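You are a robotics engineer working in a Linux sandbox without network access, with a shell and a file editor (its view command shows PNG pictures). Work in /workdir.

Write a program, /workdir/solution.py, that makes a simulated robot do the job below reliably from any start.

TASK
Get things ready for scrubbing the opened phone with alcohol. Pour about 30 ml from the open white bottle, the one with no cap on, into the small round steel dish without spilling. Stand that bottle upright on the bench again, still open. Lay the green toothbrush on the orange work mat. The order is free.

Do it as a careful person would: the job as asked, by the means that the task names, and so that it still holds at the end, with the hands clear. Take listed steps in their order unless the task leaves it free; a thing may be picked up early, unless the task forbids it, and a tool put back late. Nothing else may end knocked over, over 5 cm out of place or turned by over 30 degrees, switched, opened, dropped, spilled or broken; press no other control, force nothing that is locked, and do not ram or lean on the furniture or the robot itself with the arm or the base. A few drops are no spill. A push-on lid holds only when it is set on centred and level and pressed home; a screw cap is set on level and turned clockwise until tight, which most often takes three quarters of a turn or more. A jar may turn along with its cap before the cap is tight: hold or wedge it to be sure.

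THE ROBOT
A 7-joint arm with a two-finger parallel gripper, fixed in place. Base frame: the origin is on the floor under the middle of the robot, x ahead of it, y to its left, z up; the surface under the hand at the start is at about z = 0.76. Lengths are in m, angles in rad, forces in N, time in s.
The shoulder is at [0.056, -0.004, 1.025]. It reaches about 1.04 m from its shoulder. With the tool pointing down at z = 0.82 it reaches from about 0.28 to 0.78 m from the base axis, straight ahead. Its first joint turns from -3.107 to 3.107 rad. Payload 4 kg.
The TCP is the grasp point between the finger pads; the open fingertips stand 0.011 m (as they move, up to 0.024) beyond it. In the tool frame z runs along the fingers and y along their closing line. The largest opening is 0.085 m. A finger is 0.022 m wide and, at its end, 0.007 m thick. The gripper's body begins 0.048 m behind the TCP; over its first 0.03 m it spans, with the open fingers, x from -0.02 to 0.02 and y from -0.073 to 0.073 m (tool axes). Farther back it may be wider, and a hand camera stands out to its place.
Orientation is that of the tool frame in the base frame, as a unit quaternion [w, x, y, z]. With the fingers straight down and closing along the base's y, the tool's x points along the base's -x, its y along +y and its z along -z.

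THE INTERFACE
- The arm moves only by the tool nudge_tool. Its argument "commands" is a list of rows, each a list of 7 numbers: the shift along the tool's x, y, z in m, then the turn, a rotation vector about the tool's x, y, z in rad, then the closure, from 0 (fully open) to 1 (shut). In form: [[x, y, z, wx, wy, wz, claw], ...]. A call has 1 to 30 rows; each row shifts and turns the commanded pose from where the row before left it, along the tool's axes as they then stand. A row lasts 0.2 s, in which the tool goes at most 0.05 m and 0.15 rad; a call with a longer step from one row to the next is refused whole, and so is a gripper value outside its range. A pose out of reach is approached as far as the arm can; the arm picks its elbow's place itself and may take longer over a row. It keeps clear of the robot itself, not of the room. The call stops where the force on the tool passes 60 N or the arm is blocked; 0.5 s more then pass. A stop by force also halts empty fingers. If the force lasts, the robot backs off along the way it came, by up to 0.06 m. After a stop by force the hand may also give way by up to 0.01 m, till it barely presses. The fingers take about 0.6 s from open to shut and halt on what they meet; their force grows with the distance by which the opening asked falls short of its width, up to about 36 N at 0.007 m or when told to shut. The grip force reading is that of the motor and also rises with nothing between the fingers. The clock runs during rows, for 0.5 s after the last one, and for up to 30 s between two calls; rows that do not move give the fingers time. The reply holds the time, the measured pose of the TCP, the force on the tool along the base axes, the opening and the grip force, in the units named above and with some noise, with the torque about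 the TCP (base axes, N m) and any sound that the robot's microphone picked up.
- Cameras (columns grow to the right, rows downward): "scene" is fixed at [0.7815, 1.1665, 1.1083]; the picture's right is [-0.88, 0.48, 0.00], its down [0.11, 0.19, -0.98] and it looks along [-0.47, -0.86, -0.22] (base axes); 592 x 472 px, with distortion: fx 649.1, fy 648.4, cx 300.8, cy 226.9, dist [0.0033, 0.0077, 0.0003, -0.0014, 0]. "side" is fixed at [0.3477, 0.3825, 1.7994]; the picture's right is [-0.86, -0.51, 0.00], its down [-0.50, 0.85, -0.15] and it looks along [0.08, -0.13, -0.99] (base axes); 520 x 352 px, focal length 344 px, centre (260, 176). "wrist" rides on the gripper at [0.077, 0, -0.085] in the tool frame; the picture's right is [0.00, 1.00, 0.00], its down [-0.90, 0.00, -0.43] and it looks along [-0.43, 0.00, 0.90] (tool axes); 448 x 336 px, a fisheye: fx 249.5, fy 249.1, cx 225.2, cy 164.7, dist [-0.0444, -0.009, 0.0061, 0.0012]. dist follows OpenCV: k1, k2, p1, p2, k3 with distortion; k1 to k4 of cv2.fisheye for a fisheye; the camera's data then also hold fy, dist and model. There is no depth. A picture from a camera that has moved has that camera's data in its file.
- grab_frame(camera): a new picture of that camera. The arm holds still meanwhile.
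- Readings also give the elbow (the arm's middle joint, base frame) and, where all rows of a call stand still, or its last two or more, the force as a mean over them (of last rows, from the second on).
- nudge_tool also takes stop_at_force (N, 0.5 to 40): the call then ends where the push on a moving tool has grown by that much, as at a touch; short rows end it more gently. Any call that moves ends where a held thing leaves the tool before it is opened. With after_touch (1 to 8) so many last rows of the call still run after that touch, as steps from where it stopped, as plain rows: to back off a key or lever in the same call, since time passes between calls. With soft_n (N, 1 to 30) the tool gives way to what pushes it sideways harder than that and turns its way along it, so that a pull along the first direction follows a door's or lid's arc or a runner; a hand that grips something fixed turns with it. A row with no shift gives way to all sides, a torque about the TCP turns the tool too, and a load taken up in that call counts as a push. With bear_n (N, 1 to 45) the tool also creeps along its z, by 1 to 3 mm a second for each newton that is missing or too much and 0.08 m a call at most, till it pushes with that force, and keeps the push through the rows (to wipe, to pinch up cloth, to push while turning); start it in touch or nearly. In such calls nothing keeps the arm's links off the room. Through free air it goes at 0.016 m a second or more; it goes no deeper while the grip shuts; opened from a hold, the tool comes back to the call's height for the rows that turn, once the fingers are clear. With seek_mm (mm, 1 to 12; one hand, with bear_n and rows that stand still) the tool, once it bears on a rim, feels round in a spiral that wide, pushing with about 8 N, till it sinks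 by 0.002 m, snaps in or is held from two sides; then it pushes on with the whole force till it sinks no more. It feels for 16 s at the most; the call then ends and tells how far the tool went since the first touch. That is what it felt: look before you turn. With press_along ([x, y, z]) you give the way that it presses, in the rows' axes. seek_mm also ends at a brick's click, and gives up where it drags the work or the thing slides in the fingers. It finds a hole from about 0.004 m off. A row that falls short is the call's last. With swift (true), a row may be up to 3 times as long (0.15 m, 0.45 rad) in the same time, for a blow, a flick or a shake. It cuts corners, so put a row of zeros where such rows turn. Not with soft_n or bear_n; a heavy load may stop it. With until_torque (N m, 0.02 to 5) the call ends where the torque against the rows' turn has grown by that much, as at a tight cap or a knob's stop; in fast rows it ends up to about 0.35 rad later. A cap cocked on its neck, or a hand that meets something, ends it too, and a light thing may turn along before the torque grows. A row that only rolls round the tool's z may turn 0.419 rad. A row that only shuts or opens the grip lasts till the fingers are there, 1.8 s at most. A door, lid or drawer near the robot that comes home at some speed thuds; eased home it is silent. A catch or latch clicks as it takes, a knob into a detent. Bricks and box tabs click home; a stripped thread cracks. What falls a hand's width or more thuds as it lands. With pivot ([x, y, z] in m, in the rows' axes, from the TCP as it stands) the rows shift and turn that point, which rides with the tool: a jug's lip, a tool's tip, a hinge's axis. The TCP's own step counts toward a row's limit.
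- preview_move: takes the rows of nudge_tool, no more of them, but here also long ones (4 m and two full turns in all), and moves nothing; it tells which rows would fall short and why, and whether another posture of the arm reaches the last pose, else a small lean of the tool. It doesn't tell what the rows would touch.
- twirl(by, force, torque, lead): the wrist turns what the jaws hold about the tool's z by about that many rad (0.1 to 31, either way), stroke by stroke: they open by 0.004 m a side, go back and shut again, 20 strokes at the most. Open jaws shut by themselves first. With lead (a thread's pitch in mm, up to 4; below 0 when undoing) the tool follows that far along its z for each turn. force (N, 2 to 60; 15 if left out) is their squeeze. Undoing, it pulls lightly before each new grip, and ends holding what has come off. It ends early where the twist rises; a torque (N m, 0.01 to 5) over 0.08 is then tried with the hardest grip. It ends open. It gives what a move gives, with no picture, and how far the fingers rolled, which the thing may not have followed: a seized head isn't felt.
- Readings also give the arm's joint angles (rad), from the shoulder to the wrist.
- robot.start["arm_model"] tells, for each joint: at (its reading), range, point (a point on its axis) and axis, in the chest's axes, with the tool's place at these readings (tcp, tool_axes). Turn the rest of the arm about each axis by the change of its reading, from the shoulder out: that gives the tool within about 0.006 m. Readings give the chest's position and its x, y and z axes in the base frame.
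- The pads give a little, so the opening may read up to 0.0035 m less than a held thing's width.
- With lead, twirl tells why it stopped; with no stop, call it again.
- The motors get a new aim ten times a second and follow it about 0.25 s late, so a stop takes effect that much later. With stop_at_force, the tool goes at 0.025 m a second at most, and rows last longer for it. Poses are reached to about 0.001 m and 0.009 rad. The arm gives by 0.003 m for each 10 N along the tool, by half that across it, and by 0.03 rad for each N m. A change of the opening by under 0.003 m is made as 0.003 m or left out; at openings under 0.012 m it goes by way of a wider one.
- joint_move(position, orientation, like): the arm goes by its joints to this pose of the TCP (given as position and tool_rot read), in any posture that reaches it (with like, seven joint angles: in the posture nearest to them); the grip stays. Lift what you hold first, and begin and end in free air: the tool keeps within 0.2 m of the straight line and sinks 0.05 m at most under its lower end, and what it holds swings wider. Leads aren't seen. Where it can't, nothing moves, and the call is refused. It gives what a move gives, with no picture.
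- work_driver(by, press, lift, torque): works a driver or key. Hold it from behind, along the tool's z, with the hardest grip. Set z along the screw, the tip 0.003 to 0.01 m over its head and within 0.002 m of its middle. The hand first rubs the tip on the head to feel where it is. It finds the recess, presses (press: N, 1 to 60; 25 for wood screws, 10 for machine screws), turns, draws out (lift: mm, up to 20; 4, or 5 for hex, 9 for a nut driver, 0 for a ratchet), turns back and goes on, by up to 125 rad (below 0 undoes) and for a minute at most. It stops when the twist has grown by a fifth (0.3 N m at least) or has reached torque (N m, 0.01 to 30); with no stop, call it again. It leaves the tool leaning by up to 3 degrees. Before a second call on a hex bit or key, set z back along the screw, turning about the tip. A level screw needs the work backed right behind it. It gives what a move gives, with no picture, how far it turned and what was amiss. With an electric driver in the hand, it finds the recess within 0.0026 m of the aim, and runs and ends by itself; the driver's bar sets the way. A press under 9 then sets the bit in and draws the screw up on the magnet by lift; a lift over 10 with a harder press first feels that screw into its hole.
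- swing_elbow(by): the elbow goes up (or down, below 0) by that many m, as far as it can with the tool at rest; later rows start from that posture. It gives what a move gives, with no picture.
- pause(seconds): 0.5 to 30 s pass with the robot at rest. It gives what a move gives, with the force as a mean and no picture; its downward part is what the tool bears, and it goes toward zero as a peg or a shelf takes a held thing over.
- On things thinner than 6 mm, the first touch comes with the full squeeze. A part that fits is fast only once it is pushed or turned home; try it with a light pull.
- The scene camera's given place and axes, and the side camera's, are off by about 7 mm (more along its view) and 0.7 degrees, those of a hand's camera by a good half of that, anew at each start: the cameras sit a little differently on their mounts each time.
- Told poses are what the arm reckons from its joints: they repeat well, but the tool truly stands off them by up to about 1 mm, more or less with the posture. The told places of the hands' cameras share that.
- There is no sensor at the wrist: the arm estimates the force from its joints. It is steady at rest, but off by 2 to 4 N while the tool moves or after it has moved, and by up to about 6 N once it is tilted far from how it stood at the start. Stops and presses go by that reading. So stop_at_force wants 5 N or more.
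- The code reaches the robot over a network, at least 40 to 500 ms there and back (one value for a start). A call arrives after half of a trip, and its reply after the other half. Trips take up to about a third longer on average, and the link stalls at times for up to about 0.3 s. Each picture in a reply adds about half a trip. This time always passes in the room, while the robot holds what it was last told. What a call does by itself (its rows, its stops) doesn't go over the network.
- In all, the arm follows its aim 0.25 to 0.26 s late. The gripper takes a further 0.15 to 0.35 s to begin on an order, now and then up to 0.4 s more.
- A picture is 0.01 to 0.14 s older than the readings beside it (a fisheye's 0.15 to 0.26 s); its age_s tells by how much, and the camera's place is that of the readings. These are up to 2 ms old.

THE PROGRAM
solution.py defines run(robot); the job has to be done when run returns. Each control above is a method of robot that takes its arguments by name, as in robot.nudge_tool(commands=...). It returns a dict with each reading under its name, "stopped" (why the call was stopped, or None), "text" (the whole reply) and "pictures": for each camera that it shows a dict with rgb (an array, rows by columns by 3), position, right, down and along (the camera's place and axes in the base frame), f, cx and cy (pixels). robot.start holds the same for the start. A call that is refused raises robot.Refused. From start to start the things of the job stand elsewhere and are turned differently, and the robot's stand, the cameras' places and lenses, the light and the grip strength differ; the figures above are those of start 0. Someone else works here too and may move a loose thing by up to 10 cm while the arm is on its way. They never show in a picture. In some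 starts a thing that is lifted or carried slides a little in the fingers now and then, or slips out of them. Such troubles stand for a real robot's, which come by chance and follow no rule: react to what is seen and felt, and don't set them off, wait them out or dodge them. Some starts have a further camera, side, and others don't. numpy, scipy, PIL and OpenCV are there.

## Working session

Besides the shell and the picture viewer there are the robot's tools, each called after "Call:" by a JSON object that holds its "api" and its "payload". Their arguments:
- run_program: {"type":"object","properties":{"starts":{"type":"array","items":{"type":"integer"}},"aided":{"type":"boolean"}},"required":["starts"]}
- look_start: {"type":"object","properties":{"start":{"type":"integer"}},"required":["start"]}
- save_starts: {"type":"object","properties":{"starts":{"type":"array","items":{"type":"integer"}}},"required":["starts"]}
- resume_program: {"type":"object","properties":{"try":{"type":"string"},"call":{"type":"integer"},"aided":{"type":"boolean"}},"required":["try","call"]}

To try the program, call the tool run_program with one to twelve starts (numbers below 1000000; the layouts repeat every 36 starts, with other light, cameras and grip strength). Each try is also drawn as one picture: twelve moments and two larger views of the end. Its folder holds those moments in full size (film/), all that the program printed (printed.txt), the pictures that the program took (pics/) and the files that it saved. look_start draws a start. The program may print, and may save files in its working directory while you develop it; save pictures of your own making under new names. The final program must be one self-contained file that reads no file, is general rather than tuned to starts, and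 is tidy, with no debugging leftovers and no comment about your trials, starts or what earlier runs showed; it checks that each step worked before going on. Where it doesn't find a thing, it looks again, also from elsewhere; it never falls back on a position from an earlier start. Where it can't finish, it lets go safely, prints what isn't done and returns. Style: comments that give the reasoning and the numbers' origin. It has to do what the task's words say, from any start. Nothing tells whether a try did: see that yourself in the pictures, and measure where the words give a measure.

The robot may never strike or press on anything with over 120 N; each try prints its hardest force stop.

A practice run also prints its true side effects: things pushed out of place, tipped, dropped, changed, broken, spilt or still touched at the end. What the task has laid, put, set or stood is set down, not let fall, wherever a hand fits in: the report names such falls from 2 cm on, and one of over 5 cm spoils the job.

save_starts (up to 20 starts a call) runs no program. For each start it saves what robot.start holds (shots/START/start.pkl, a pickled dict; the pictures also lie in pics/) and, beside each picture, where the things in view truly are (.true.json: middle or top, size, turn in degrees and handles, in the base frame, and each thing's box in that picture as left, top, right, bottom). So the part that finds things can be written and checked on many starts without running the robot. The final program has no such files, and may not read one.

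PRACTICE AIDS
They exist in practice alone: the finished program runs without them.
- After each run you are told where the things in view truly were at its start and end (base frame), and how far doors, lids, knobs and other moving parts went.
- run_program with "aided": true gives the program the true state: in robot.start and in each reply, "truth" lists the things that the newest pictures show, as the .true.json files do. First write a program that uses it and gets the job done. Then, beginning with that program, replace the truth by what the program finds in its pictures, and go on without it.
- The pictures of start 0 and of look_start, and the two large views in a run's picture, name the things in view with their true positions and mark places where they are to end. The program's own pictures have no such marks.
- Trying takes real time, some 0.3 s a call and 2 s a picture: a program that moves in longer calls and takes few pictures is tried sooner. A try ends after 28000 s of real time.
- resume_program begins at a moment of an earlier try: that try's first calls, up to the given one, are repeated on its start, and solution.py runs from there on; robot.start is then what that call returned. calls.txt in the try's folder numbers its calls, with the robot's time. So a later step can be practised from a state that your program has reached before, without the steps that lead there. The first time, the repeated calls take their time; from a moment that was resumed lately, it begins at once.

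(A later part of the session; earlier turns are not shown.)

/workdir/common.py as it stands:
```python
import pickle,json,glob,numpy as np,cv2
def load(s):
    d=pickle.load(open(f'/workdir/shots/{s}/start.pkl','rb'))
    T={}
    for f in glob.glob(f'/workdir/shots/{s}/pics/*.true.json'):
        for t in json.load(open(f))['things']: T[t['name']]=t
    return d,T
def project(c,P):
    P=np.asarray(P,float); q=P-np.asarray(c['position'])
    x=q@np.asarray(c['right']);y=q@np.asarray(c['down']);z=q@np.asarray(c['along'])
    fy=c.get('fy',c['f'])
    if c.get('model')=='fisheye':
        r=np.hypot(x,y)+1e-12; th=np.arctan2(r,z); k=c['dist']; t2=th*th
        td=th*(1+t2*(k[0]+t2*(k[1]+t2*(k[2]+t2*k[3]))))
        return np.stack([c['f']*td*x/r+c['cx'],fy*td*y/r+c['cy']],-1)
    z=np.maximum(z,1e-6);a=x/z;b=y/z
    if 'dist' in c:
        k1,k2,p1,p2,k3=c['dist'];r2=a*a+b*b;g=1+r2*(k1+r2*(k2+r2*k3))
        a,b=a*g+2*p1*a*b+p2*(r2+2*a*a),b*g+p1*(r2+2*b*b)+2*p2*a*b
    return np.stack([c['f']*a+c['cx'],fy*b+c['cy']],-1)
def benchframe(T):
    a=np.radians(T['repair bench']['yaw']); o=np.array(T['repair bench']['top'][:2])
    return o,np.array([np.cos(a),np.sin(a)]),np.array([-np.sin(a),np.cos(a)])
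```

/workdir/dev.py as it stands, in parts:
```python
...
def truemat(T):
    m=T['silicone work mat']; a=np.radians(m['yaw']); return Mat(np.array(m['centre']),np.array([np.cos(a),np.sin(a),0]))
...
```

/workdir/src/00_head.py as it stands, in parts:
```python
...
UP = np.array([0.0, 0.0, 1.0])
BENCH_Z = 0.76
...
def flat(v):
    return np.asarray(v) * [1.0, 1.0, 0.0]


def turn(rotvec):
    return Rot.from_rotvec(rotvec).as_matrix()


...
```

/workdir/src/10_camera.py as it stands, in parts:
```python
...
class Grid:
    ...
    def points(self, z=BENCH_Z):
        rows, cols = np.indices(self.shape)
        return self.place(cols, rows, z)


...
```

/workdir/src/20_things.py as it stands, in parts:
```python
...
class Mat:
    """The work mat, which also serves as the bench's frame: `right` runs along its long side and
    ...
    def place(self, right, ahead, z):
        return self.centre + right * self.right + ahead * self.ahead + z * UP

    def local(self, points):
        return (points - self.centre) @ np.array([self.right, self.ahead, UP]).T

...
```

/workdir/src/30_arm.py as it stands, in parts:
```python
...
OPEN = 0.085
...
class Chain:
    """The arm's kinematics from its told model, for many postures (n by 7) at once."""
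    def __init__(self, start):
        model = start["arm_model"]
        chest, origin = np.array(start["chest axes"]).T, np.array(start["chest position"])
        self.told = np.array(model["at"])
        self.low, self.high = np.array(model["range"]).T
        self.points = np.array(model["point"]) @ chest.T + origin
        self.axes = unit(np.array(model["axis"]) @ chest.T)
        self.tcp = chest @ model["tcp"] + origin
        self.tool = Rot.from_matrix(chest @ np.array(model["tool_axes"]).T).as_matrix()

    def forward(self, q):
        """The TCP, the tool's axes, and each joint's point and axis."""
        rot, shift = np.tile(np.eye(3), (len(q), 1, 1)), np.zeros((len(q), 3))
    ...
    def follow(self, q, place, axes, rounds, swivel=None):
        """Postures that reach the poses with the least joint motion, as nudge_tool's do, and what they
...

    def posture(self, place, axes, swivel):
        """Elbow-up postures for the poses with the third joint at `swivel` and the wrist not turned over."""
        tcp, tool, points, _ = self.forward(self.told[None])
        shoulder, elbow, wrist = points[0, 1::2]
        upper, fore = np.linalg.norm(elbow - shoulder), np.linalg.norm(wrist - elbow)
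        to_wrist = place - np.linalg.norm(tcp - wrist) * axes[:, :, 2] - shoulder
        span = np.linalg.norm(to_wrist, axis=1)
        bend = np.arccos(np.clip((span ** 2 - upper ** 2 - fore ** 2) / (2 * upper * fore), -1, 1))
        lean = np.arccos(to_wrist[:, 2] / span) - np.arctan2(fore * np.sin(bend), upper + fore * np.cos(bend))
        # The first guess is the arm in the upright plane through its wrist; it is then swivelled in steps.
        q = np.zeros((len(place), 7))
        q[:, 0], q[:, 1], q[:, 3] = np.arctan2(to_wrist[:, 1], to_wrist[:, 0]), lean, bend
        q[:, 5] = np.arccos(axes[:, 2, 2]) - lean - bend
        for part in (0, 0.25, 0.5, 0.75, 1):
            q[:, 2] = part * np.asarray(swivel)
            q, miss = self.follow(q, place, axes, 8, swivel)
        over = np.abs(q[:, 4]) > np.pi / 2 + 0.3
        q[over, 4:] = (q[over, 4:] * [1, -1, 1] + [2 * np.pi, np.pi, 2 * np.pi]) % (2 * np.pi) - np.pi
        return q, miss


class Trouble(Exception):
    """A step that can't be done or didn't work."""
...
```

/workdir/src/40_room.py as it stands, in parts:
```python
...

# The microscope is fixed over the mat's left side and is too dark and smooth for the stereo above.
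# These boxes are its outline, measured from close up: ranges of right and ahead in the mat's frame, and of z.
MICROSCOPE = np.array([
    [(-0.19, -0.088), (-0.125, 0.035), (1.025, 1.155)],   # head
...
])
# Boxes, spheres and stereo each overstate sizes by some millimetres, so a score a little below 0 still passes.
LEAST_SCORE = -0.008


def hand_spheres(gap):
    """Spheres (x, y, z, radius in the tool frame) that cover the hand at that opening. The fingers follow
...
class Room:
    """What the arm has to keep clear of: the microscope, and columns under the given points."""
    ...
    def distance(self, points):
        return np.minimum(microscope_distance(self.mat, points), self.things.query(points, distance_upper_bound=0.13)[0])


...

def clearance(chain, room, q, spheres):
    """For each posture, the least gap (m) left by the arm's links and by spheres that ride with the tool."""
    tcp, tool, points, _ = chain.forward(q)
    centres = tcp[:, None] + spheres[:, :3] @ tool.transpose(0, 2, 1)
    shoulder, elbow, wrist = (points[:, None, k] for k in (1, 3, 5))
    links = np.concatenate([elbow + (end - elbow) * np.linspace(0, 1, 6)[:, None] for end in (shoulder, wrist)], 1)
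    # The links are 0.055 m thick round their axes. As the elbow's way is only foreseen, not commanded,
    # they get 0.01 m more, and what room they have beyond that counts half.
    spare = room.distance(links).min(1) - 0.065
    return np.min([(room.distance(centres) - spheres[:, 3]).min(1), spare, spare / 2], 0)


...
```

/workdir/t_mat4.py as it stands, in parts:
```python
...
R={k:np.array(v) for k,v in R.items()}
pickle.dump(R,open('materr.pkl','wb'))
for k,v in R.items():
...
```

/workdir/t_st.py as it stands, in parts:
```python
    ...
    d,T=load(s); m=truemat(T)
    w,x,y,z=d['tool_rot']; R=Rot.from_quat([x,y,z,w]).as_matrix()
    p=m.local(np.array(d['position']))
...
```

```bash
cd /workdir; cp -r src src_v1; python - <<'E'
import re
p='src/40_room.py'; s=open(p).read()
a=s.index('# The microscope is fixed'); b=s.index('# Boxes, spheres and stereo')
s=s[:a]+'''# The microscope and a wall shelf overhang the mat's left side, and are too dark and smooth for the stereo above.
# These boxes are their measured outlines: ranges of right and ahead in the bench's frame, and of z.
FIXTURES = np.array([
    [(-0.19, -0.088), (-0.125, 0.035), (1.025, 1.115)],   # head
    [(-0.16, -0.11), (-0.02, 0.025), (1.115, 1.155)],     # photo port
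    [(-0.195, -0.085), (-0.19, -0.11), (1.07, 1.17)],     # eyepieces
    [(-0.21, -0.06), (-0.092, -0.055), (1.03, 1.065)],    # zoom knobs
    [(-0.19, -0.092), (-0.055, 0.04), (0.875, 1.03)],     # tube
    [(-0.19, -0.088), (0.04, 0.152), (0.925, 1.035)],     # focus block
    [(-0.13, -0.05), (-0.02, 0.085), (0.922, 0.938)],     # lamp's plate
    [(-0.13, -0.075), (0.085, 0.12), (0.922, 0.938)],     # its bracket
    [(-0.09, -0.047), (0.033, 0.072), (0.888, 0.925)],    # lamp
    [(-0.34, -0.19), (0.108, 0.148), (0.975, 1.015)],     # boom
    [(-0.6, -0.34), (-0.01, 0.148), (BENCH_Z, 1.13)],     # post
    [(-0.6, -0.19), (-0.2, 0.2), (BENCH_Z, 0.94)],        # foot and the lamp's lead
    [(-0.6, -0.213), (-0.182, 0.0), (1.19, 1.24)],        # shelf and hub
    [(-0.6, -0.235), (-0.16, -0.02), (BENCH_Z, 1.19)],    # leads that hang from the hub
])
'''+s[b:]
s=s.replace('microscope_distance','fixture_distance').replace('MICROSCOPE','FIXTURES')
a=s.index('def clearance')
s=s[:a]+'''def way_out(bench, place, axes):
    """Places through which the open hand, without turning, gets from wherever it starts to the free space right of
    the fixtures. It is the cheapest way on a lattice of 0.015 m that reaches up over them and never leads down."""
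    cell = np.array([2, 12, 0])
    cells = np.moveaxis(np.indices((36, 25, 20)), 0, -1)
    places = place + 0.015 * (cells - cell) @ np.array([bench.right, bench.ahead, UP])
    gaps = [fixture_distance(bench, places + axes @ sphere[:3]) - sphere[3] for sphere in hand_spheres(OPEN)]
    # Nearer than 0.28 m to the robot's own axis the hand doesn't reach.
    gaps.append(np.linalg.norm(flat(places), axis=-1) - 0.28)
    # The cost grows e-fold for each 0.012 m of closeness, which is about how well the bench's place is known so far.
    cost = 1 + 100 * np.exp(-np.array(gaps) / 0.012).sum(0)
    to_go = np.where(bench.local(places)[..., 0] > FREE_RIGHT, 0, np.inf)
    for _ in range(60):
        to_go = np.minimum(to_go, ndimage.minimum_filter(to_go, 3) + cost)
    way = []
    while 0 < to_go[tuple(cell)] < np.inf:
        near = cells[np.abs(cells - cell).max(-1) == 1]
        cell = near[to_go[tuple(near.T)].argmin()]
        way.append(places[tuple(cell)])
    return way


'''+s[a:]
s=s.replace("LEAST_SCORE = -0.008\n","LEAST_SCORE = -0.008\n# From this far right in the bench's frame the hand may turn freely: it is 0.2 m from the fixtures.\nFREE_RIGHT = 0.15\n")
open(p,'w').write(s)
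E
sed -i 's/microscope_distance/fixture_distance/' src/60_job.py
cat > t_out.py <<'E'
exec(open('dev.py').read())
from common import load
import os
S=sorted(int(s) for s in os.listdir('shots'))
R=pickle.load(open('materr.pkl','rb'))
H=hand_spheres(OPEN)
def gap(m,P,A): return np.min([fixture_distance(m,P+A@h[:3])-h[3] for h in H],0)
rng=np.random.default_rng(0)
for s in S:
    d,T=load(s); m=truemat(T)
    w,x,y,z=d['tool_rot']; A=Rot.from_quat([x,y,z,w]).as_matrix(); p=np.array(d['position'])
    g0=gap(m,p,A)
    if m.local(p)[0]>0.06: continue
    res=[]
    E=R[('scene','wrist')]
    errs=[np.zeros(5),R[('side','wrist')][S.index(s)],E[S.index(s)]]+(list(E[rng.choice(100,8)]) if g0<0.015 else [])
    for e in errs:
        a=np.radians(e[4]); f=Mat(m.place(e[2]/1e3,e[3]/1e3,0),turn([0,0,a])@m.right)
        t=time.time(); W=np.array([p]+way_out(f,p,A)); t=time.time()-t
        Wd=np.concatenate([np.linspace(a,b,4) for a,b in zip(W[:-1],W[1:])])
        res.append(gap(m,Wd,A).min())
        if not e.any(): W0=W
    print('%4d'%s,m.local(p).round(2),'g0 %3.0f'%(g0*1e3),'n',len(W0),'end',m.local(W0[-1]).round(2),'rmin %.2f'%np.linalg.norm(flat(W0),axis=1).min(),(np.array(res)*1e3).round().astype(int).tolist())
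    if s==1010: print(m.local(W0).round(3).tolist(),t)
E
python t_out.py
```

```text
   7 [-0.05 -0.19  1.12] g0  11 n 15 end [ 0.16 -0.08  1.3 ] rmin 0.33 [11, 11, 11, 11, 11, 11, 11, 11, 11, 11, 11]
   8 [-0.12 -0.24  1.04] g0 -19 n 20 end [ 0.16 -0.18  1.3 ] rmin 0.34 [-19, -19, -19, -19, -19, -19, -19, -19, -19, -19, -19]
  11 [-0.09 -0.16  1.2 ] g0  13 n 17 end [0.15 0.   1.41] rmin 0.38 [13, 13, 13, 13, 13, 13, 13, 13, 13, 13, 13]
  13 [ 0.04 -0.03  1.08] g0  45 n 9 end [0.16 0.06 1.17] rmin 0.46 [45, 45, 45]
  14 [-0.21 -0.28  1.08] g0  13 n 26 end [ 0.16 -0.11  1.35] rmin 0.37 [13, 13, 13, 13, 13, 13, 13, 13, 13, 13, 13]
  16 [-0.19 -0.27  1.08] g0  19 n 36 end [ 0.15 -0.1   1.35] rmin 0.34 [19, 19, 19]
  22 [-0.02 -0.07  1.08] g0 -12 n 13 end [0.16 0.08 1.23] rmin 0.46 [-12, -12, -12, -12, -12, -12, -12, -12, -12, -12, -12]
  23 [-0.01 -0.12  1.03] g0 -12 n 12 end [ 0.15 -0.13  1.16] rmin 0.37 [-12, -12, -12, -12, -12, -12, -12, -12, -12, -12, -12]
  25 [-0.14 -0.25  1.02] g0  -3 n 21 end [ 0.16 -0.18  1.26] rmin 0.33 [-3, -3, -3, -3, -3, -3, -3, -3, -3, -3, -3]
  27 [-0.14 -0.16  1.2 ] g0  12 n 21 end [0.16 0.   1.47] rmin 0.35 [12, 12, 12, 12, 12, 12, 12, 12, 12, 12, 12]
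  28 [-0.14 -0.24  1.07] g0 -12 n 27 end [ 0.16 -0.09  1.34] rmin 0.35 [-12, -12, -12, -12, -12, -12, -12, -12, -12, -12, -12]
  32 [-0.11 -0.18  1.2 ] g0  12 n 19 end [ 0.16 -0.01  1.44] rmin 0.36 [12, 12, 12, 12, 12, 12, 12, 12, 12, 12, 12]
  36 [-0.03 -0.26  1.04] g0   9 n 14 end [ 0.16 -0.17  1.16] rmin 0.33 [9, 9, 9, 9, 9, 9, 9, 9, 9, 9, 9]
  37 [ 0.03 -0.11  1.12] g0  48 n 10 end [ 0.16 -0.    1.22] rmin 0.42 [48, 48, 48]
1000 [-0.09 -0.28  1.05] g0  33 n 17 end [ 0.15 -0.18  1.26] rmin 0.32 [33, 33, 33]
1001 [-0.   -0.27  1.08] g0  35 n 12 end [ 0.16 -0.18  1.21] rmin 0.35 [35, 35, 35]
1003 [-0.04 -0.13  1.12] g0  -2 n 14 end [0.15 0.03 1.29] rmin 0.38 [-2, -2, -2, -2, -2, -2, -2, -2, -2, -2, -2]
1004 [-0.14 -0.21  1.2 ] g0  12 n 21 end [ 0.16 -0.04  1.47] rmin 0.35 [12, 12, 12, 12, 12, 12, 12, 12, 12, 12, 12]
1005 [-0.   -0.09  1.07] g0  -2 n 12 end [0.16 0.04 1.2 ] rmin 0.46 [-2, -2, -2, -2, -2, -2, -2, -2, -2, -2, -2]
1008 [ 0.   -0.12  1.04] g0   5 n 11 end [ 0.15 -0.14  1.16] rmin 0.40 [5, 5, 5, 5, 5, 5, 5, 5, 5, 5, 5]
1009 [-0.12 -0.24  1.12] g0 -10 n 27 end [ 0.16 -0.07  1.39] rmin 0.34 [-10, -10, -10, -10, -10, -10, -10, -10, -10, -10, -10]
1010 [-0.25  0.06  0.99] g0  -9 n 32 end [0.15 0.22 1.26] rmin 0.58 [-13, -13, -23, -13, -13, -13, -13, -13, -13, -13, -13]
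[[-0.251, 0.058, 0.993], [-0.266, 0.073, 1.008], [-0.251, 0.088, 1.023], [-0.251, 0.103, 1.038], [-0.251, 0.118, 1.053], [-0.236, 0.133, 1.068], [-0.221, 0.148, 1.083], [-0.206, 0.163, 1.098], [-0.191, 0.178, 1.113], [-0.176, 0.193, 1.128], [-0.161, 0.208, 1.143], [-0.146, 0.223, 1.158], [-0.131, 0.238, 1.173], [-0.116, 0.238, 1.188], [-0.101, 0.238, 1.203], [-0.086, 0.238, 1.218], [-0.071, 0.238, 1.233], [-0.056, 0.238, 1.248], [-0.041, 0.238, 1.263], [-0.026, 0.238, 1.278], [-0.011, 0.238, 1.278], [0.004, 0.238, 1.278], [0.019, 0.238, 1.278], [0.034, 0.238, 1.278], [0.049, 0.238, 1.278], [0.064, 0.238, 1.278], [0.079, 0.238, 1.278], [0.094, 0.238, 1.278], [0.109, 0.238, 1.278], [0.124, 0.238, 1.278], [0.139, 0.238, 1.278], [0.154, 0.223, 1.263]] 0.2070298194885254
1011 [-0.01 -0.14  1.02] g0  -4 n 12 end [ 0.16 -0.06  1.16] rmin 0.34 [-4, -4, -4, -4, -4, -4, -4, -4, -4, -4, -4]
1012 [-0.08 -0.16  1.2 ] g0  12 n 17 end [0.16 0.01 1.41] rmin 0.38 [12, 12, 12, 12, 12, 12, 12, 12, 12, 12, 12]
1014 [-0.14 -0.19  1.2 ] g0  12 n 21 end [ 0.16 -0.02  1.47] rmin 0.35 [12, 12, 12, 12, 12, 12, 12, 12, 12, 12, 12]
1015 [-0.02 -0.17  1.11] g0  17 n 13 end [ 0.16 -0.08  1.26] rmin 0.34 [17, 17, 17]
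1016 [-0.14 -0.25  1.03] g0  -6 n 27 end [ 0.16 -0.15  1.3 ] rmin 0.35 [-6, -6, -6, -6, -6, -6, -6, -6, -6, -6, -6]
1018 [-0.03 -0.18  1.03] g0  -3 n 13 end [ 0.15 -0.15  1.18] rmin 0.35 [-3, -3, -3, -3, -3, -3, -3, -3, -3, -3, -3]
1024 [-0.02 -0.2   1.03] g0  -0 n 13 end [ 0.16 -0.12  1.18] rmin 0.34 [0, 0, 0, 0, 0, 0, 0, 0, 0, 0, 0]
1025 [-0.2  -0.26  1.05] g0   3 n 29 end [ 0.16 -0.09  1.32] rmin 0.35 [3, 3, 3, 3, 3, 3, 3, 3, 3, 3, 3]
1026 [-0.   -0.14  1.05] g0   1 n 12 end [ 0.16 -0.12  1.18] rmin 0.39 [1, 1, 1, 1, 1, 1, 1, 1, 1, 1, 1]
1027 [ 0.04 -0.08  1.09] g0  42 n 9 end [0.16 0.01 1.18] rmin 0.46 [42, 42, 42]
1028 [-0.1  -0.22  1.02] g0 -24 n 36 end [ 0.15 -0.06  1.29] rmin 0.32 [-24, -24, -24, -24, -24, -24, -24, -24, -24, -24, -24]
1029 [-0.05 -0.18  0.99] g0 -20 n 15 end [ 0.16 -0.11  1.11] rmin 0.32 [-20, -20, -20, -20, -20, -20, -20, -20, -20, -20, -20]
1032 [0.03 0.04 1.08] g0  64 n 9 end [0.15 0.13 1.17] rmin 0.46 [64, 64, 64]
1033 [-0.17 -0.27  1.03] g0  15 n 27 end [ 0.16 -0.14  1.3 ] rmin 0.35 [15, 15, 15]
1034 [-0.1  -0.1   1.12] g0 -13 n 18 end [0.16 0.06 1.35] rmin 0.37 [-13, -13, -13, -13, -13, -13, -13, -13, -13, -13, -13]
1036 [-0.   -0.17  1.07] g0  22 n 12 end [ 0.16 -0.15  1.2 ] rmin 0.39 [22, 22, 22]
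1038 [-0.11 -0.11  1.12] g0 -11 n 19 end [0.16 0.06 1.36] rmin 0.42 [-11, -11, -11, -11, -11, -11, -11, -11, -11, -11, -11]
1046 [-0.25  0.06  0.99] g0  -7 n 32 end [0.15 0.23 1.26] rmin 0.58 [-13, -13, -13, -13, -13, -16, -13, -13, -13, -13, -13]
1052 [-0.02 -0.27  1.12] g0  30 n 13 end [ 0.16 -0.18  1.27] rmin 0.34 [30, 30, 30]
1057 [-0.07 -0.19  1.2 ] g0  12 n 16 end [ 0.15 -0.02  1.4 ] rmin 0.37 [12, 12, 12, 12, 12, 12, 12, 12, 12, 12, 12]
```

```bash
cd /workdir; python - <<'E'
p='src/40_room.py'; s=open(p).read()
a=s.index('def way_out'); b=s.index('def clearance')
s=s[:a]+'''def way_out(chain, bench, place, axes):
    """Places through which the open hand, without turning, gets from wherever it starts to the free space right of
    the fixtures: the cheapest way on a lattice of 0.015 m that never leads below the start."""
    cell = np.array([2, 12, 0])
    cells = np.moveaxis(np.indices((36, 25, 20)), 0, -1)
    places = place + 0.015 * (cells - cell) @ np.array([bench.right, bench.ahead, UP])
    gaps = [fixture_distance(bench, places + axes @ sphere[:3]) - sphere[3] for sphere in hand_spheres(OPEN)]
    # The hand doesn't get nearer than 0.28 m to the robot's own axis.
    gaps.append(np.linalg.norm(flat(places), axis=-1) - 0.28)
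    # The cost grows e-fold for each 0.012 m of closeness, which is about how well the bench's place is known so far.
    cost = 1 + 100 * np.exp(-np.array(gaps) / 0.012).sum(0)
    # The arm is not to be stretched straight, and at 1.25 m the fingers are well over the microscope.
    stretch = np.linalg.norm(places - chain.hand * axes[:, 2] - chain.shoulder, axis=-1) / (chain.upper + chain.fore)
    cost[(stretch > 0.97) | (places[..., 2] > max(1.25, place[2] + 0.02))] = np.inf
    to_go = np.where(bench.local(places)[..., 0] > FREE_RIGHT, cost, np.inf)
    for _ in range(60):
        to_go = np.minimum(to_go, ndimage.minimum_filter(to_go, 3) + cost)
    way = []
    while cost[tuple(cell)] < to_go[tuple(cell)] < np.inf:
        near = cells[np.abs(cells - cell).max(-1) == 1]
        cell = near[to_go[tuple(near.T)].argmin()]
        way.append(places[tuple(cell)])
    return way


'''+s[b:]
open(p,'w').write(s)
p='src/30_arm.py'; s=open(p).read()
s=s.replace('''        self.tool = Rot.from_matrix(chest @ np.array(model["tool_axes"]).T).as_matrix()
''','''        self.tool = Rot.from_matrix(chest @ np.array(model["tool_axes"]).T).as_matrix()
        self.shoulder, elbow, wrist = self.points[1::2]
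        self.upper, self.fore, self.hand = np.linalg.norm(np.diff([self.shoulder, elbow, wrist, self.tcp], axis=0), axis=1)
''')
s=s.replace('''        tcp, tool, points, _ = self.forward(self.told[None])
        shoulder, elbow, wrist = points[0, 1::2]
        upper, fore = np.linalg.norm(elbow - shoulder), np.linalg.norm(wrist - elbow)
        to_wrist = place - np.linalg.norm(tcp - wrist) * axes[:, :, 2] - shoulder
''','''        upper, fore = self.upper, self.fore
        to_wrist = place - self.hand * axes[:, :, 2] - self.shoulder
''')
open(p,'w').write(s)
p='t_out.py'; s=open(p).read()
s=s.replace("way_out(f,p,A)","way_out(ch,f,p,A)").replace("    g0=gap","    ch=Chain(d); g0=gap")
s=s.replace("    print('%4d'%s","""    q=np.array([d['joint angles']]); miss=0; marg=9; lk=9
    for pt in W0:
        q,ms=ch.follow(q,pt[None],A[None],4); miss=max(miss,ms[0]); marg=min(marg,np.minimum(q-ch.low,ch.high-q).min())
        lk=min(lk,clearance(ch,Room(m,np.zeros((0,3))),q,np.array([[0,0,-.3,0.]]))[0])
    if min(res)*1e3<g0*1e3-1 or miss>1e-3 or marg<.2 or lk<0.01 or s%10==4: print('%4d'%s,'miss %.3f marg %.2f links %.3f'%(miss,marg,lk)""")
s=s.replace("if s==1010: print(","if s==1010: print(ch.upper,ch.fore,ch.hand,")
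open(p,'w').write(s)
E
python t_out.py
```

```text
   7 miss 0.206 marg 0.00 links 0.087 [-0.05 -0.19  1.12] g0  11 n 15 end [ 0.16 -0.05  1.24] rmin 0.33 [11, 11, 11, 11, 11, 11, 11, 11, 11, 11, 11]
   8 miss 0.000 marg 0.05 links 0.045 [-0.12 -0.24  1.04] g0 -19 n 20 end [ 0.16 -0.15  1.24] rmin 0.34 [-19, -19, -19, -19, -19, -19, -19, -19, -19, -19, -19]
  11 miss 0.010 marg 0.00 links 0.109 [-0.09 -0.16  1.2 ] g0  13 n 17 end [0.15 0.02 1.25] rmin 0.38 [13, 13, 13, 13, 13, 13, 13, 13, 13, 13, 13]
  13 miss 0.000 marg 0.04 links 0.099 [ 0.04 -0.03  1.08] g0  45 n 9 end [0.16 0.09 1.2 ] rmin 0.46 [45, 45, 45]
  14 miss 0.050 marg 0.00 links 0.054 [-0.21 -0.28  1.08] g0  13 n 26 end [ 0.16 -0.13  1.24] rmin 0.37 [13, 13, 13, 13, 13, 13, 13, 13, 13, 13, 13]
  16 miss 0.007 marg 0.00 links 0.056 [-0.19 -0.27  1.08] g0  19 n 30 end [ 0.15 -0.09  1.25] rmin 0.33 [19, 19, 19]
  22 miss 0.028 marg 0.00 links 0.085 [-0.02 -0.07  1.08] g0 -12 n 13 end [ 0.16 -0.01  1.25] rmin 0.46 [-12, -12, -12, -12, -12, -12, -12, -12, -12, -12, -12]
  25 miss 0.000 marg 0.01 links 0.037 [-0.14 -0.25  1.02] g0  -3 n 21 end [ 0.16 -0.15  1.25] rmin 0.33 [-3, -3, -3, -3, -3, -3, -3, -3, -3, -3, -3]
  27 miss 0.005 marg 0.00 links 0.092 [-0.14 -0.16  1.2 ] g0  12 n 21 end [0.16 0.02 1.25] rmin 0.35 [12, 12, 12, 12, 12, 12, 12, 12, 12, 12, 12]
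  28 miss 0.006 marg 0.00 links 0.052 [-0.14 -0.24  1.07] g0 -12 n 26 end [ 0.16 -0.11  1.24] rmin 0.34 [-12, -12, -12, -12, -12, -12, -12, -12, -12, -12, -12]
  32 miss 0.000 marg 0.01 links 0.113 [-0.11 -0.18  1.2 ] g0  12 n 19 end [0.16 0.   1.25] rmin 0.36 [12, 12, 12, 12, 12, 12, 12, 12, 12, 12, 12]
  37 miss 0.028 marg 0.00 links 0.108 [ 0.03 -0.11  1.12] g0  48 n 10 end [0.16 0.01 1.24] rmin 0.42 [48, 48, 48]
1000 miss 0.000 marg 0.02 links 0.069 [-0.09 -0.28  1.05] g0  33 n 17 end [ 0.15 -0.15  1.25] rmin 0.32 [33, 33, 33]
1001 miss 0.000 marg 0.04 links 0.090 [-0.   -0.27  1.08] g0  35 n 12 end [ 0.16 -0.15  1.24] rmin 0.35 [35, 35, 35]
1003 miss 0.024 marg 0.00 links 0.097 [-0.04 -0.13  1.12] g0  -2 n 14 end [0.15 0.05 1.24] rmin 0.38 [-2, -2, -2, -2, -2, -2, -2, -2, -2, -2, -2]
1004 miss 0.009 marg 0.00 links 0.109 [-0.14 -0.21  1.2 ] g0  12 n 21 end [ 0.16 -0.03  1.25] rmin 0.35 [12, 12, 12, 12, 12, 12, 12, 12, 12, 12, 12]
1005 miss 0.012 marg 0.00 links 0.078 [-0.   -0.09  1.07] g0  -2 n 12 end [0.16 0.01 1.23] rmin 0.46 [-2, -2, -2, -2, -2, -2, -2, -2, -2, -2, -2]
1009 miss 0.000 marg 0.05 links 0.077 [-0.12 -0.24  1.12] g0 -10 n 25 end [ 0.16 -0.06  1.24] rmin 0.33 [-10, -10, -10, -10, -10, -10, -10, -10, -10, -10, -10]
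1010 miss 0.049 marg 0.00 links 0.004 [-0.25  0.06  0.99] g0  -9 n 32 end [0.15 0.12 1.23] rmin 0.50 [-13, -13, -23, -13, -13, -13, -13, -13, -13, -13, -13]
0.42077418046543485 0.31446383798083744 0.3095004200320923 [[-0.251, 0.058, 0.993], [-0.266, 0.073, 1.008], [-0.251, 0.088, 1.023], [-0.251, 0.103, 1.038], [-0.251, 0.118, 1.053], [-0.236, 0.133, 1.068], [-0.221, 0.133, 1.083], [-0.206, 0.133, 1.098], [-0.191, 0.133, 1.098], [-0.176, 0.148, 1.098], [-0.161, 0.148, 1.113], [-0.146, 0.148, 1.113], [-0.131, 0.148, 1.128], [-0.116, 0.148, 1.143], [-0.101, 0.148, 1.143], [-0.086, 0.148, 1.158], [-0.071, 0.133, 1.173], [-0.056, 0.133, 1.188], [-0.041, 0.133, 1.188], [-0.026, 0.118, 1.203], [-0.011, 0.118, 1.218], [0.004, 0.103, 1.233], [0.019, 0.088, 1.248], [0.034, 0.088, 1.248], [0.049, 0.088, 1.248], [0.064, 0.088, 1.248], [0.079, 0.103, 1.248], [0.094, 0.103, 1.248], [0.109, 0.103, 1.248], [0.124, 0.103, 1.248], [0.139, 0.103, 1.248], [0.154, 0.118, 1.233]] 0.1896662712097168
1012 miss 0.012 marg 0.00 links 0.109 [-0.08 -0.16  1.2 ] g0  12 n 17 end [0.16 0.02 1.25] rmin 0.38 [12, 12, 12, 12, 12, 12, 12, 12, 12, 12, 12]
1014 miss 0.043 marg 0.00 links 0.088 [-0.14 -0.19  1.2 ] g0  12 n 21 end [ 0.16 -0.01  1.25] rmin 0.35 [12, 12, 12, 12, 12, 12, 12, 12, 12, 12, 12]
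1015 miss 0.000 marg 0.01 links 0.098 [-0.02 -0.17  1.11] g0  17 n 13 end [ 0.16 -0.05  1.25] rmin 0.34 [17, 17, 17]
1016 miss 0.000 marg 0.04 links 0.036 [-0.14 -0.25  1.03] g0  -6 n 26 end [ 0.16 -0.13  1.24] rmin 0.34 [-6, -6, -6, -6, -6, -6, -6, -6, -6, -6, -6]
1018 miss 0.000 marg 0.20 links 0.057 [-0.03 -0.18  1.03] g0  -3 n 13 end [ 0.15 -0.12  1.21] rmin 0.35 [-3, -3, -3, -3, -3, -3, -3, -3, -3, -3, -3]
1024 miss 0.000 marg 0.14 links 0.059 [-0.02 -0.2   1.03] g0  -0 n 13 end [ 0.16 -0.09  1.21] rmin 0.34 [0, 0, 0, 0, 0, 0, 0, 0, 0, 0, 0]
1025 miss 0.017 marg 0.00 links 0.038 [-0.2  -0.26  1.05] g0   3 n 29 end [ 0.16 -0.11  1.24] rmin 0.35 [3, 3, 3, 3, 3, 3, 3, 3, 3, 3, 3]
1026 miss 0.000 marg 0.16 links 0.069 [-0.   -0.14  1.05] g0   1 n 12 end [ 0.16 -0.09  1.21] rmin 0.39 [1, 1, 1, 1, 1, 1, 1, 1, 1, 1, 1]
1027 miss 0.006 marg 0.00 links 0.098 [ 0.04 -0.08  1.09] g0  42 n 9 end [0.16 0.04 1.21] rmin 0.46 [42, 42, 42]
1028 miss 0.000 marg 0.03 links 0.041 [-0.1  -0.22  1.02] g0 -24 n 35 end [ 0.15 -0.04  1.24] rmin 0.32 [-24, -24, -24, -24, -24, -24, -24, -24, -24, -24, -24]
1032 miss 0.000 marg 0.02 links 0.082 [0.03 0.04 1.08] g0  64 n 9 end [0.15 0.15 1.2 ] rmin 0.46 [64, 64, 64]
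1033 miss 0.013 marg 0.00 links 0.038 [-0.17 -0.27  1.03] g0  15 n 27 end [ 0.16 -0.11  1.24] rmin 0.35 [15, 15, 15]
1034 miss 0.041 marg 0.00 links 0.059 [-0.1  -0.1   1.12] g0 -13 n 18 end [0.16 0.03 1.24] rmin 0.37 [-13, -13, -13, -13, -13, -13, -13, -13, -13, -13, -13]
1036 miss 0.000 marg 0.04 links 0.079 [-0.   -0.17  1.07] g0  22 n 12 end [ 0.16 -0.12  1.23] rmin 0.39 [22, 22, 22]
1038 miss 0.039 marg 0.00 links 0.078 [-0.11 -0.11  1.12] g0 -11 n 19 end [0.16 0.06 1.24] rmin 0.42 [-11, -11, -11, -11, -11, -11, -11, -11, -11, -11, -11]
1046 miss 0.040 marg 0.00 links 0.005 [-0.25  0.06  0.99] g0  -7 n 31 end [0.15 0.11 1.23] rmin 0.51 [-13, -13, -13, -13, -13, -16, -13, -13, -13, -13, -13]
1052 miss 0.000 marg 0.06 links 0.108 [-0.02 -0.27  1.12] g0  30 n 13 end [ 0.16 -0.15  1.24] rmin 0.34 [30, 30, 30]
1057 miss 0.000 marg 0.01 links 0.121 [-0.07 -0.19  1.2 ] g0  12 n 16 end [ 0.15 -0.01  1.25] rmin 0.38 [12, 12, 12, 12, 12, 12, 12, 12, 12, 12, 12]
```

```bash
cd /workdir; python - <<'E'
p='src/30_arm.py'; s=open(p).read()
a=s.index('    def posture('); b=s.index('        for part in (0, 0.25')
s=s[:a]+'''    def upright(self, place, axes):
        """Postures with the arm in the upright plane through its wrist, elbow up; exact where the fingers lie in
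        that plane too, but for their roll. The elbow's bend is 0 for a pose out of reach."""
        upper, fore = self.upper, self.fore
        to_wrist = place - self.hand * axes[..., 2] - self.shoulder
        span = np.linalg.norm(to_wrist, axis=-1)
        bend = np.arccos(np.clip((span ** 2 - upper ** 2 - fore ** 2) / (2 * upper * fore), -1, 1))
        lean = np.arccos(to_wrist[..., 2] / span) - np.arctan2(fore * np.sin(bend), upper + fore * np.cos(bend))
        q = np.zeros((*span.shape, 7))
        q[..., 0], q[..., 1], q[..., 3] = np.arctan2(to_wrist[..., 1], to_wrist[..., 0]), lean, bend
        q[..., 5] = np.arccos(axes[..., 2, 2]) - lean - bend
        return q

    def posture(self, place, axes, swivel):
        """Elbow-up postures for the poses with the third joint at `swivel` and the wrist not turned over."""
        q = self.upright(place, axes)
'''+s[b:]
s=s.replace("        return q, miss\n\n\nclass Trouble","        return q, miss\n\n\nclass Trouble")
open(p,'w').write(s)
p='src/40_room.py'; s=open(p).read()
a=s.index('    # The arm is not to be stretched'); b=s.index('    to_go = np.where')
s=s[:a]+'''    # Reach ends where the elbow gets straight or, high up, where the wrist can bend down no farther.
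    q = chain.upright(places, axes)
    spare = np.minimum(q[..., 3] - 0.3, chain.high[5] - 0.1 - q[..., 5])
    cost += np.where(spare > 0, 30 * np.exp(-np.abs(spare) / 0.1), np.inf)
'''+s[b:]
open(p,'w').write(s)
p='t_out.py'; s=open(p).read()
s=s.replace("'miss %.3f marg %.2f links %.3f'%(miss,marg,lk)","'q3 %.1f miss %.3f marg %.2f links %.3f'%(d['joint angles'][2],miss,marg,lk)").replace("(np.array(res)*1e3).round().astype(int).tolist()","round(min(res)*1e3)")
s=s.replace("print(ch.upper,ch.fore,ch.hand,","print(ch.high,")
open(p,'w').write(s)
E
python t_out.py
```

```text
   7 q3 -1.4 miss 0.036 marg 0.00 links 0.092 [-0.05 -0.19  1.12] g0  11 n 15 end [ 0.16 -0.13  1.12] rmin 0.33 11
  11 q3 0.0 miss 0.000 marg 0.18 links 0.117 [-0.09 -0.16  1.2 ] g0  13 n 17 end [ 0.15 -0.1   1.2 ] rmin 0.36 13
  14 q3 0.0 miss 0.071 marg 0.00 links 0.054 [-0.21 -0.28  1.08] g0  13 n 26 end [ 0.16 -0.22  1.08] rmin 0.34 13
  27 q3 0.0 miss 0.000 marg 0.13 links 0.108 [-0.14 -0.16  1.2 ] g0  12 n 21 end [ 0.16 -0.1   1.2 ] rmin 0.36 12
  32 q3 -0.1 miss 0.000 marg 0.13 links 0.113 [-0.11 -0.18  1.2 ] g0  12 n 19 end [ 0.16 -0.1   1.2 ] rmin 0.36 12
1004 q3 -1.1 miss 0.000 marg 0.13 links 0.109 [-0.14 -0.21  1.2 ] g0  12 n 21 end [ 0.16 -0.1   1.2 ] rmin 0.33 12
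1009 q3 -0.0 miss 0.000 marg 0.17 links 0.077 [-0.12 -0.24  1.12] g0 -10 n 21 end [ 0.16 -0.12  1.12] rmin 0.31 -10
1010 q3 0.3 miss 0.000 marg 0.16 links 0.004 [-0.25  0.06  0.99] g0  -9 n 31 end [0.15 0.07 0.99] rmin 0.50 -23
[3.0543 2.1991 3.0543 2.5307 3.0543 2.042  3.0543] [[-0.251, 0.058, 0.993], [-0.266, 0.073, 1.008], [-0.251, 0.088, 1.023], [-0.251, 0.103, 1.038], [-0.236, 0.118, 1.053], [-0.221, 0.133, 1.068], [-0.206, 0.148, 1.083], [-0.191, 0.148, 1.098], [-0.176, 0.148, 1.098], [-0.161, 0.148, 1.098], [-0.146, 0.148, 1.098], [-0.131, 0.148, 1.113], [-0.116, 0.148, 1.113], [-0.101, 0.148, 1.113], [-0.086, 0.163, 1.098], [-0.071, 0.178, 1.083], [-0.056, 0.193, 1.068], [-0.041, 0.208, 1.053], [-0.026, 0.208, 1.038], [-0.011, 0.208, 1.038], [0.004, 0.208, 1.023], [0.019, 0.208, 1.023], [0.034, 0.193, 1.023], [0.049, 0.178, 1.008], [0.064, 0.163, 1.008], [0.079, 0.148, 0.993], [0.094, 0.133, 0.993], [0.109, 0.118, 0.993], [0.124, 0.103, 0.993], [0.139, 0.088, 0.993], [0.154, 0.073, 0.993]] 0.21106743812561035
1012 q3 -0.0 miss 0.000 marg 0.19 links 0.119 [-0.08 -0.16  1.2 ] g0  12 n 17 end [ 0.16 -0.1   1.2 ] rmin 0.36 12
1014 q3 -0.0 miss 0.000 marg 0.14 links 0.109 [-0.14 -0.19  1.2 ] g0  12 n 21 end [ 0.16 -0.17  1.2 ] rmin 0.36 12
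1024 q3 0.0 miss 0.000 marg 0.39 links 0.059 [-0.02 -0.2   1.03] g0  -0 n 13 end [ 0.16 -0.18  1.03] rmin 0.34 0
1028 q3 -0.1 miss 0.000 marg 0.17 links 0.041 [-0.1  -0.22  1.02] g0 -24 n 31 end [ 0.15 -0.1   1.05] rmin 0.32 -24
1034 q3 0.0 miss 0.000 marg 0.22 links 0.080 [-0.1  -0.1   1.12] g0 -13 n 18 end [ 0.16 -0.12  1.12] rmin 0.37 -13
1046 q3 -0.0 miss 0.000 marg 0.20 links 0.005 [-0.25  0.06  0.99] g0  -7 n 31 end [0.15 0.08 0.99] rmin 0.50 -16
1057 q3 -0.6 miss 0.000 marg 0.15 links 0.121 [-0.07 -0.19  1.2 ] g0  12 n 16 end [ 0.15 -0.1   1.2 ] rmin 0.34 12
```

```bash
cd /workdir; cat > t_out2.py <<'E'
exec(open('dev.py').read())
from common import load
import os
S=sorted(int(s) for s in os.listdir('shots'))
Q=np.array([load(s)[0]['joint angles'] for s in S]); print(Q.min(0),Q.max(0))
for s in S:
    d,T=load(s); m=truemat(T)
    if s%36 in (7,14) or abs(d['joint angles'][6])>2.6: print(s,s%36,np.round(d['joint angles'],2),m.local(np.array(d['position'])).round(2),round(np.degrees(m.heading)))
print(sorted({(s%36,round(np.degrees(truemat(load(s)[1]).heading))) for s in S if round(np.degrees(truemat(load(s)[1]).heading))!=43}))
for s in (7,14):
    d,T=load(s); m=truemat(T); ch=Chain(d)
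    w,x,y,z=d['tool_rot']; A=Rot.from_quat([x,y,z,w]).as_matrix(); p=np.array(d['position'])
    q=np.array([d['joint angles']])
    for pt in way_out(ch,m,p,A)[::3]:
        q,ms=ch.follow(q,pt[None],A[None],4); print(m.local(pt).round(2),q.round(2),ms.round(3))
E
python t_out2.py
```

```text
[-2.265 -0.761 -1.639  1.051 -0.347  1.126 -2.827] [2.334 0.724 1.492 1.829 0.756 1.852 2.658]
5 5 [ 0.33  0.5   0.76  1.4  -0.35  1.37 -2.7 ] [ 0.5  -0.17  1.02] 43
6 6 [ 0.33  0.48  0.64  1.4  -0.28  1.36 -2.83] [ 0.43 -0.14  1.02] 43
7 7 [-2.26 -0.35 -1.41  1.57 -0.34  1.62 -2.3 ] [-0.05 -0.19  1.12] -47
14 14 [ 0.87  0.32  0.02  1.37 -0.    1.45  2.29] [-0.21 -0.28  1.08] -2
26 26 [-0.57  0.55 -0.97  1.59  0.47  1.25  2.66] [ 0.3  -0.09  0.98] 43
30 30 [-0.22  0.29 -0.76  1.36  0.2   1.57  2.63] [ 0.34 -0.05  1.12] 43
1015 7 [-0.29  0.01  0.2   1.63 -0.    1.49 -2.65] [-0.02 -0.17  1.11] -47
1022 14 [-0.74  0.59 -1.52  1.4   0.59  1.69  2.46] [ 0.08 -0.16  1.11] -2
1023 15 [-0.57  0.38 -1.1   1.39  0.34  1.57  2.64] [ 0.34 -0.09  1.11] 43
1047 3 [-0.67  0.45 -1.12  1.62  0.42  1.33  2.63] [ 0.47 -0.1   1.02] 43
1051 7 [-0.88  0.26  0.08  1.4  -0.02  1.48 -2.18] [ 0.14 -0.06  1.09] -47
1058 14 [-0.79  0.6  -1.52  1.41  0.6   1.68  2.49] [ 0.1  -0.16  1.1 ] -2
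[(7, -47), (14, -2)]
[-0.04 -0.2   1.14] [[-2.13 -0.31 -1.28  1.57 -0.3   1.65 -2.31]] [0.]
[ 0.01 -0.2   1.15] [[-2.08 -0.25 -1.17  1.56 -0.23  1.68 -2.24]] [0.]
[ 0.05 -0.16  1.12] [[-2.63 -0.12 -1.73  1.58 -0.12  1.54 -2.24]] [0.]
[ 0.1  -0.13  1.12] [[-2.95 -0.25 -1.76  1.51 -0.25  1.58 -1.95]] [0.]
[ 0.14 -0.13  1.12] [[-3.05 -0.27 -1.74  1.5  -0.27  1.59 -1.8 ]] [0.019]
[-0.2  -0.29  1.09] [[ 0.87  0.27  0.02  1.4  -0.    1.47  2.28]] [0.]
[-0.15 -0.34  1.11] [[ 0.89  0.12  0.01  1.54 -0.    1.48  2.26]] [0.]
[-0.11 -0.35  1.08] [[ 0.85  0.02  0.02  1.74 -0.    1.38  2.31]] [0.]
[-0.06 -0.34  1.11] [[ 0.78 -0.04  0.08  1.71  0.    1.47  2.44]] [0.]
[-0.02 -0.31  1.11] [[ 0.7  -0.05  0.18  1.72  0.01  1.48  2.62]] [0.]
[ 0.03 -0.28  1.08] [[ 0.62 -0.03  0.28  1.79  0.01  1.38  2.8 ]] [0.]
[ 0.07 -0.25  1.08] [[ 0.54  0.01  0.38  1.76 -0.    1.38  2.99]] [0.]
[ 0.12 -0.22  1.08] [[ 0.43  0.07  0.45  1.7  -0.03  1.38  3.05]] [0.034]
[ 0.16 -0.22  1.08] [[ 0.3   0.07  0.45  1.7  -0.03  1.38  3.05]] [0.074]
```

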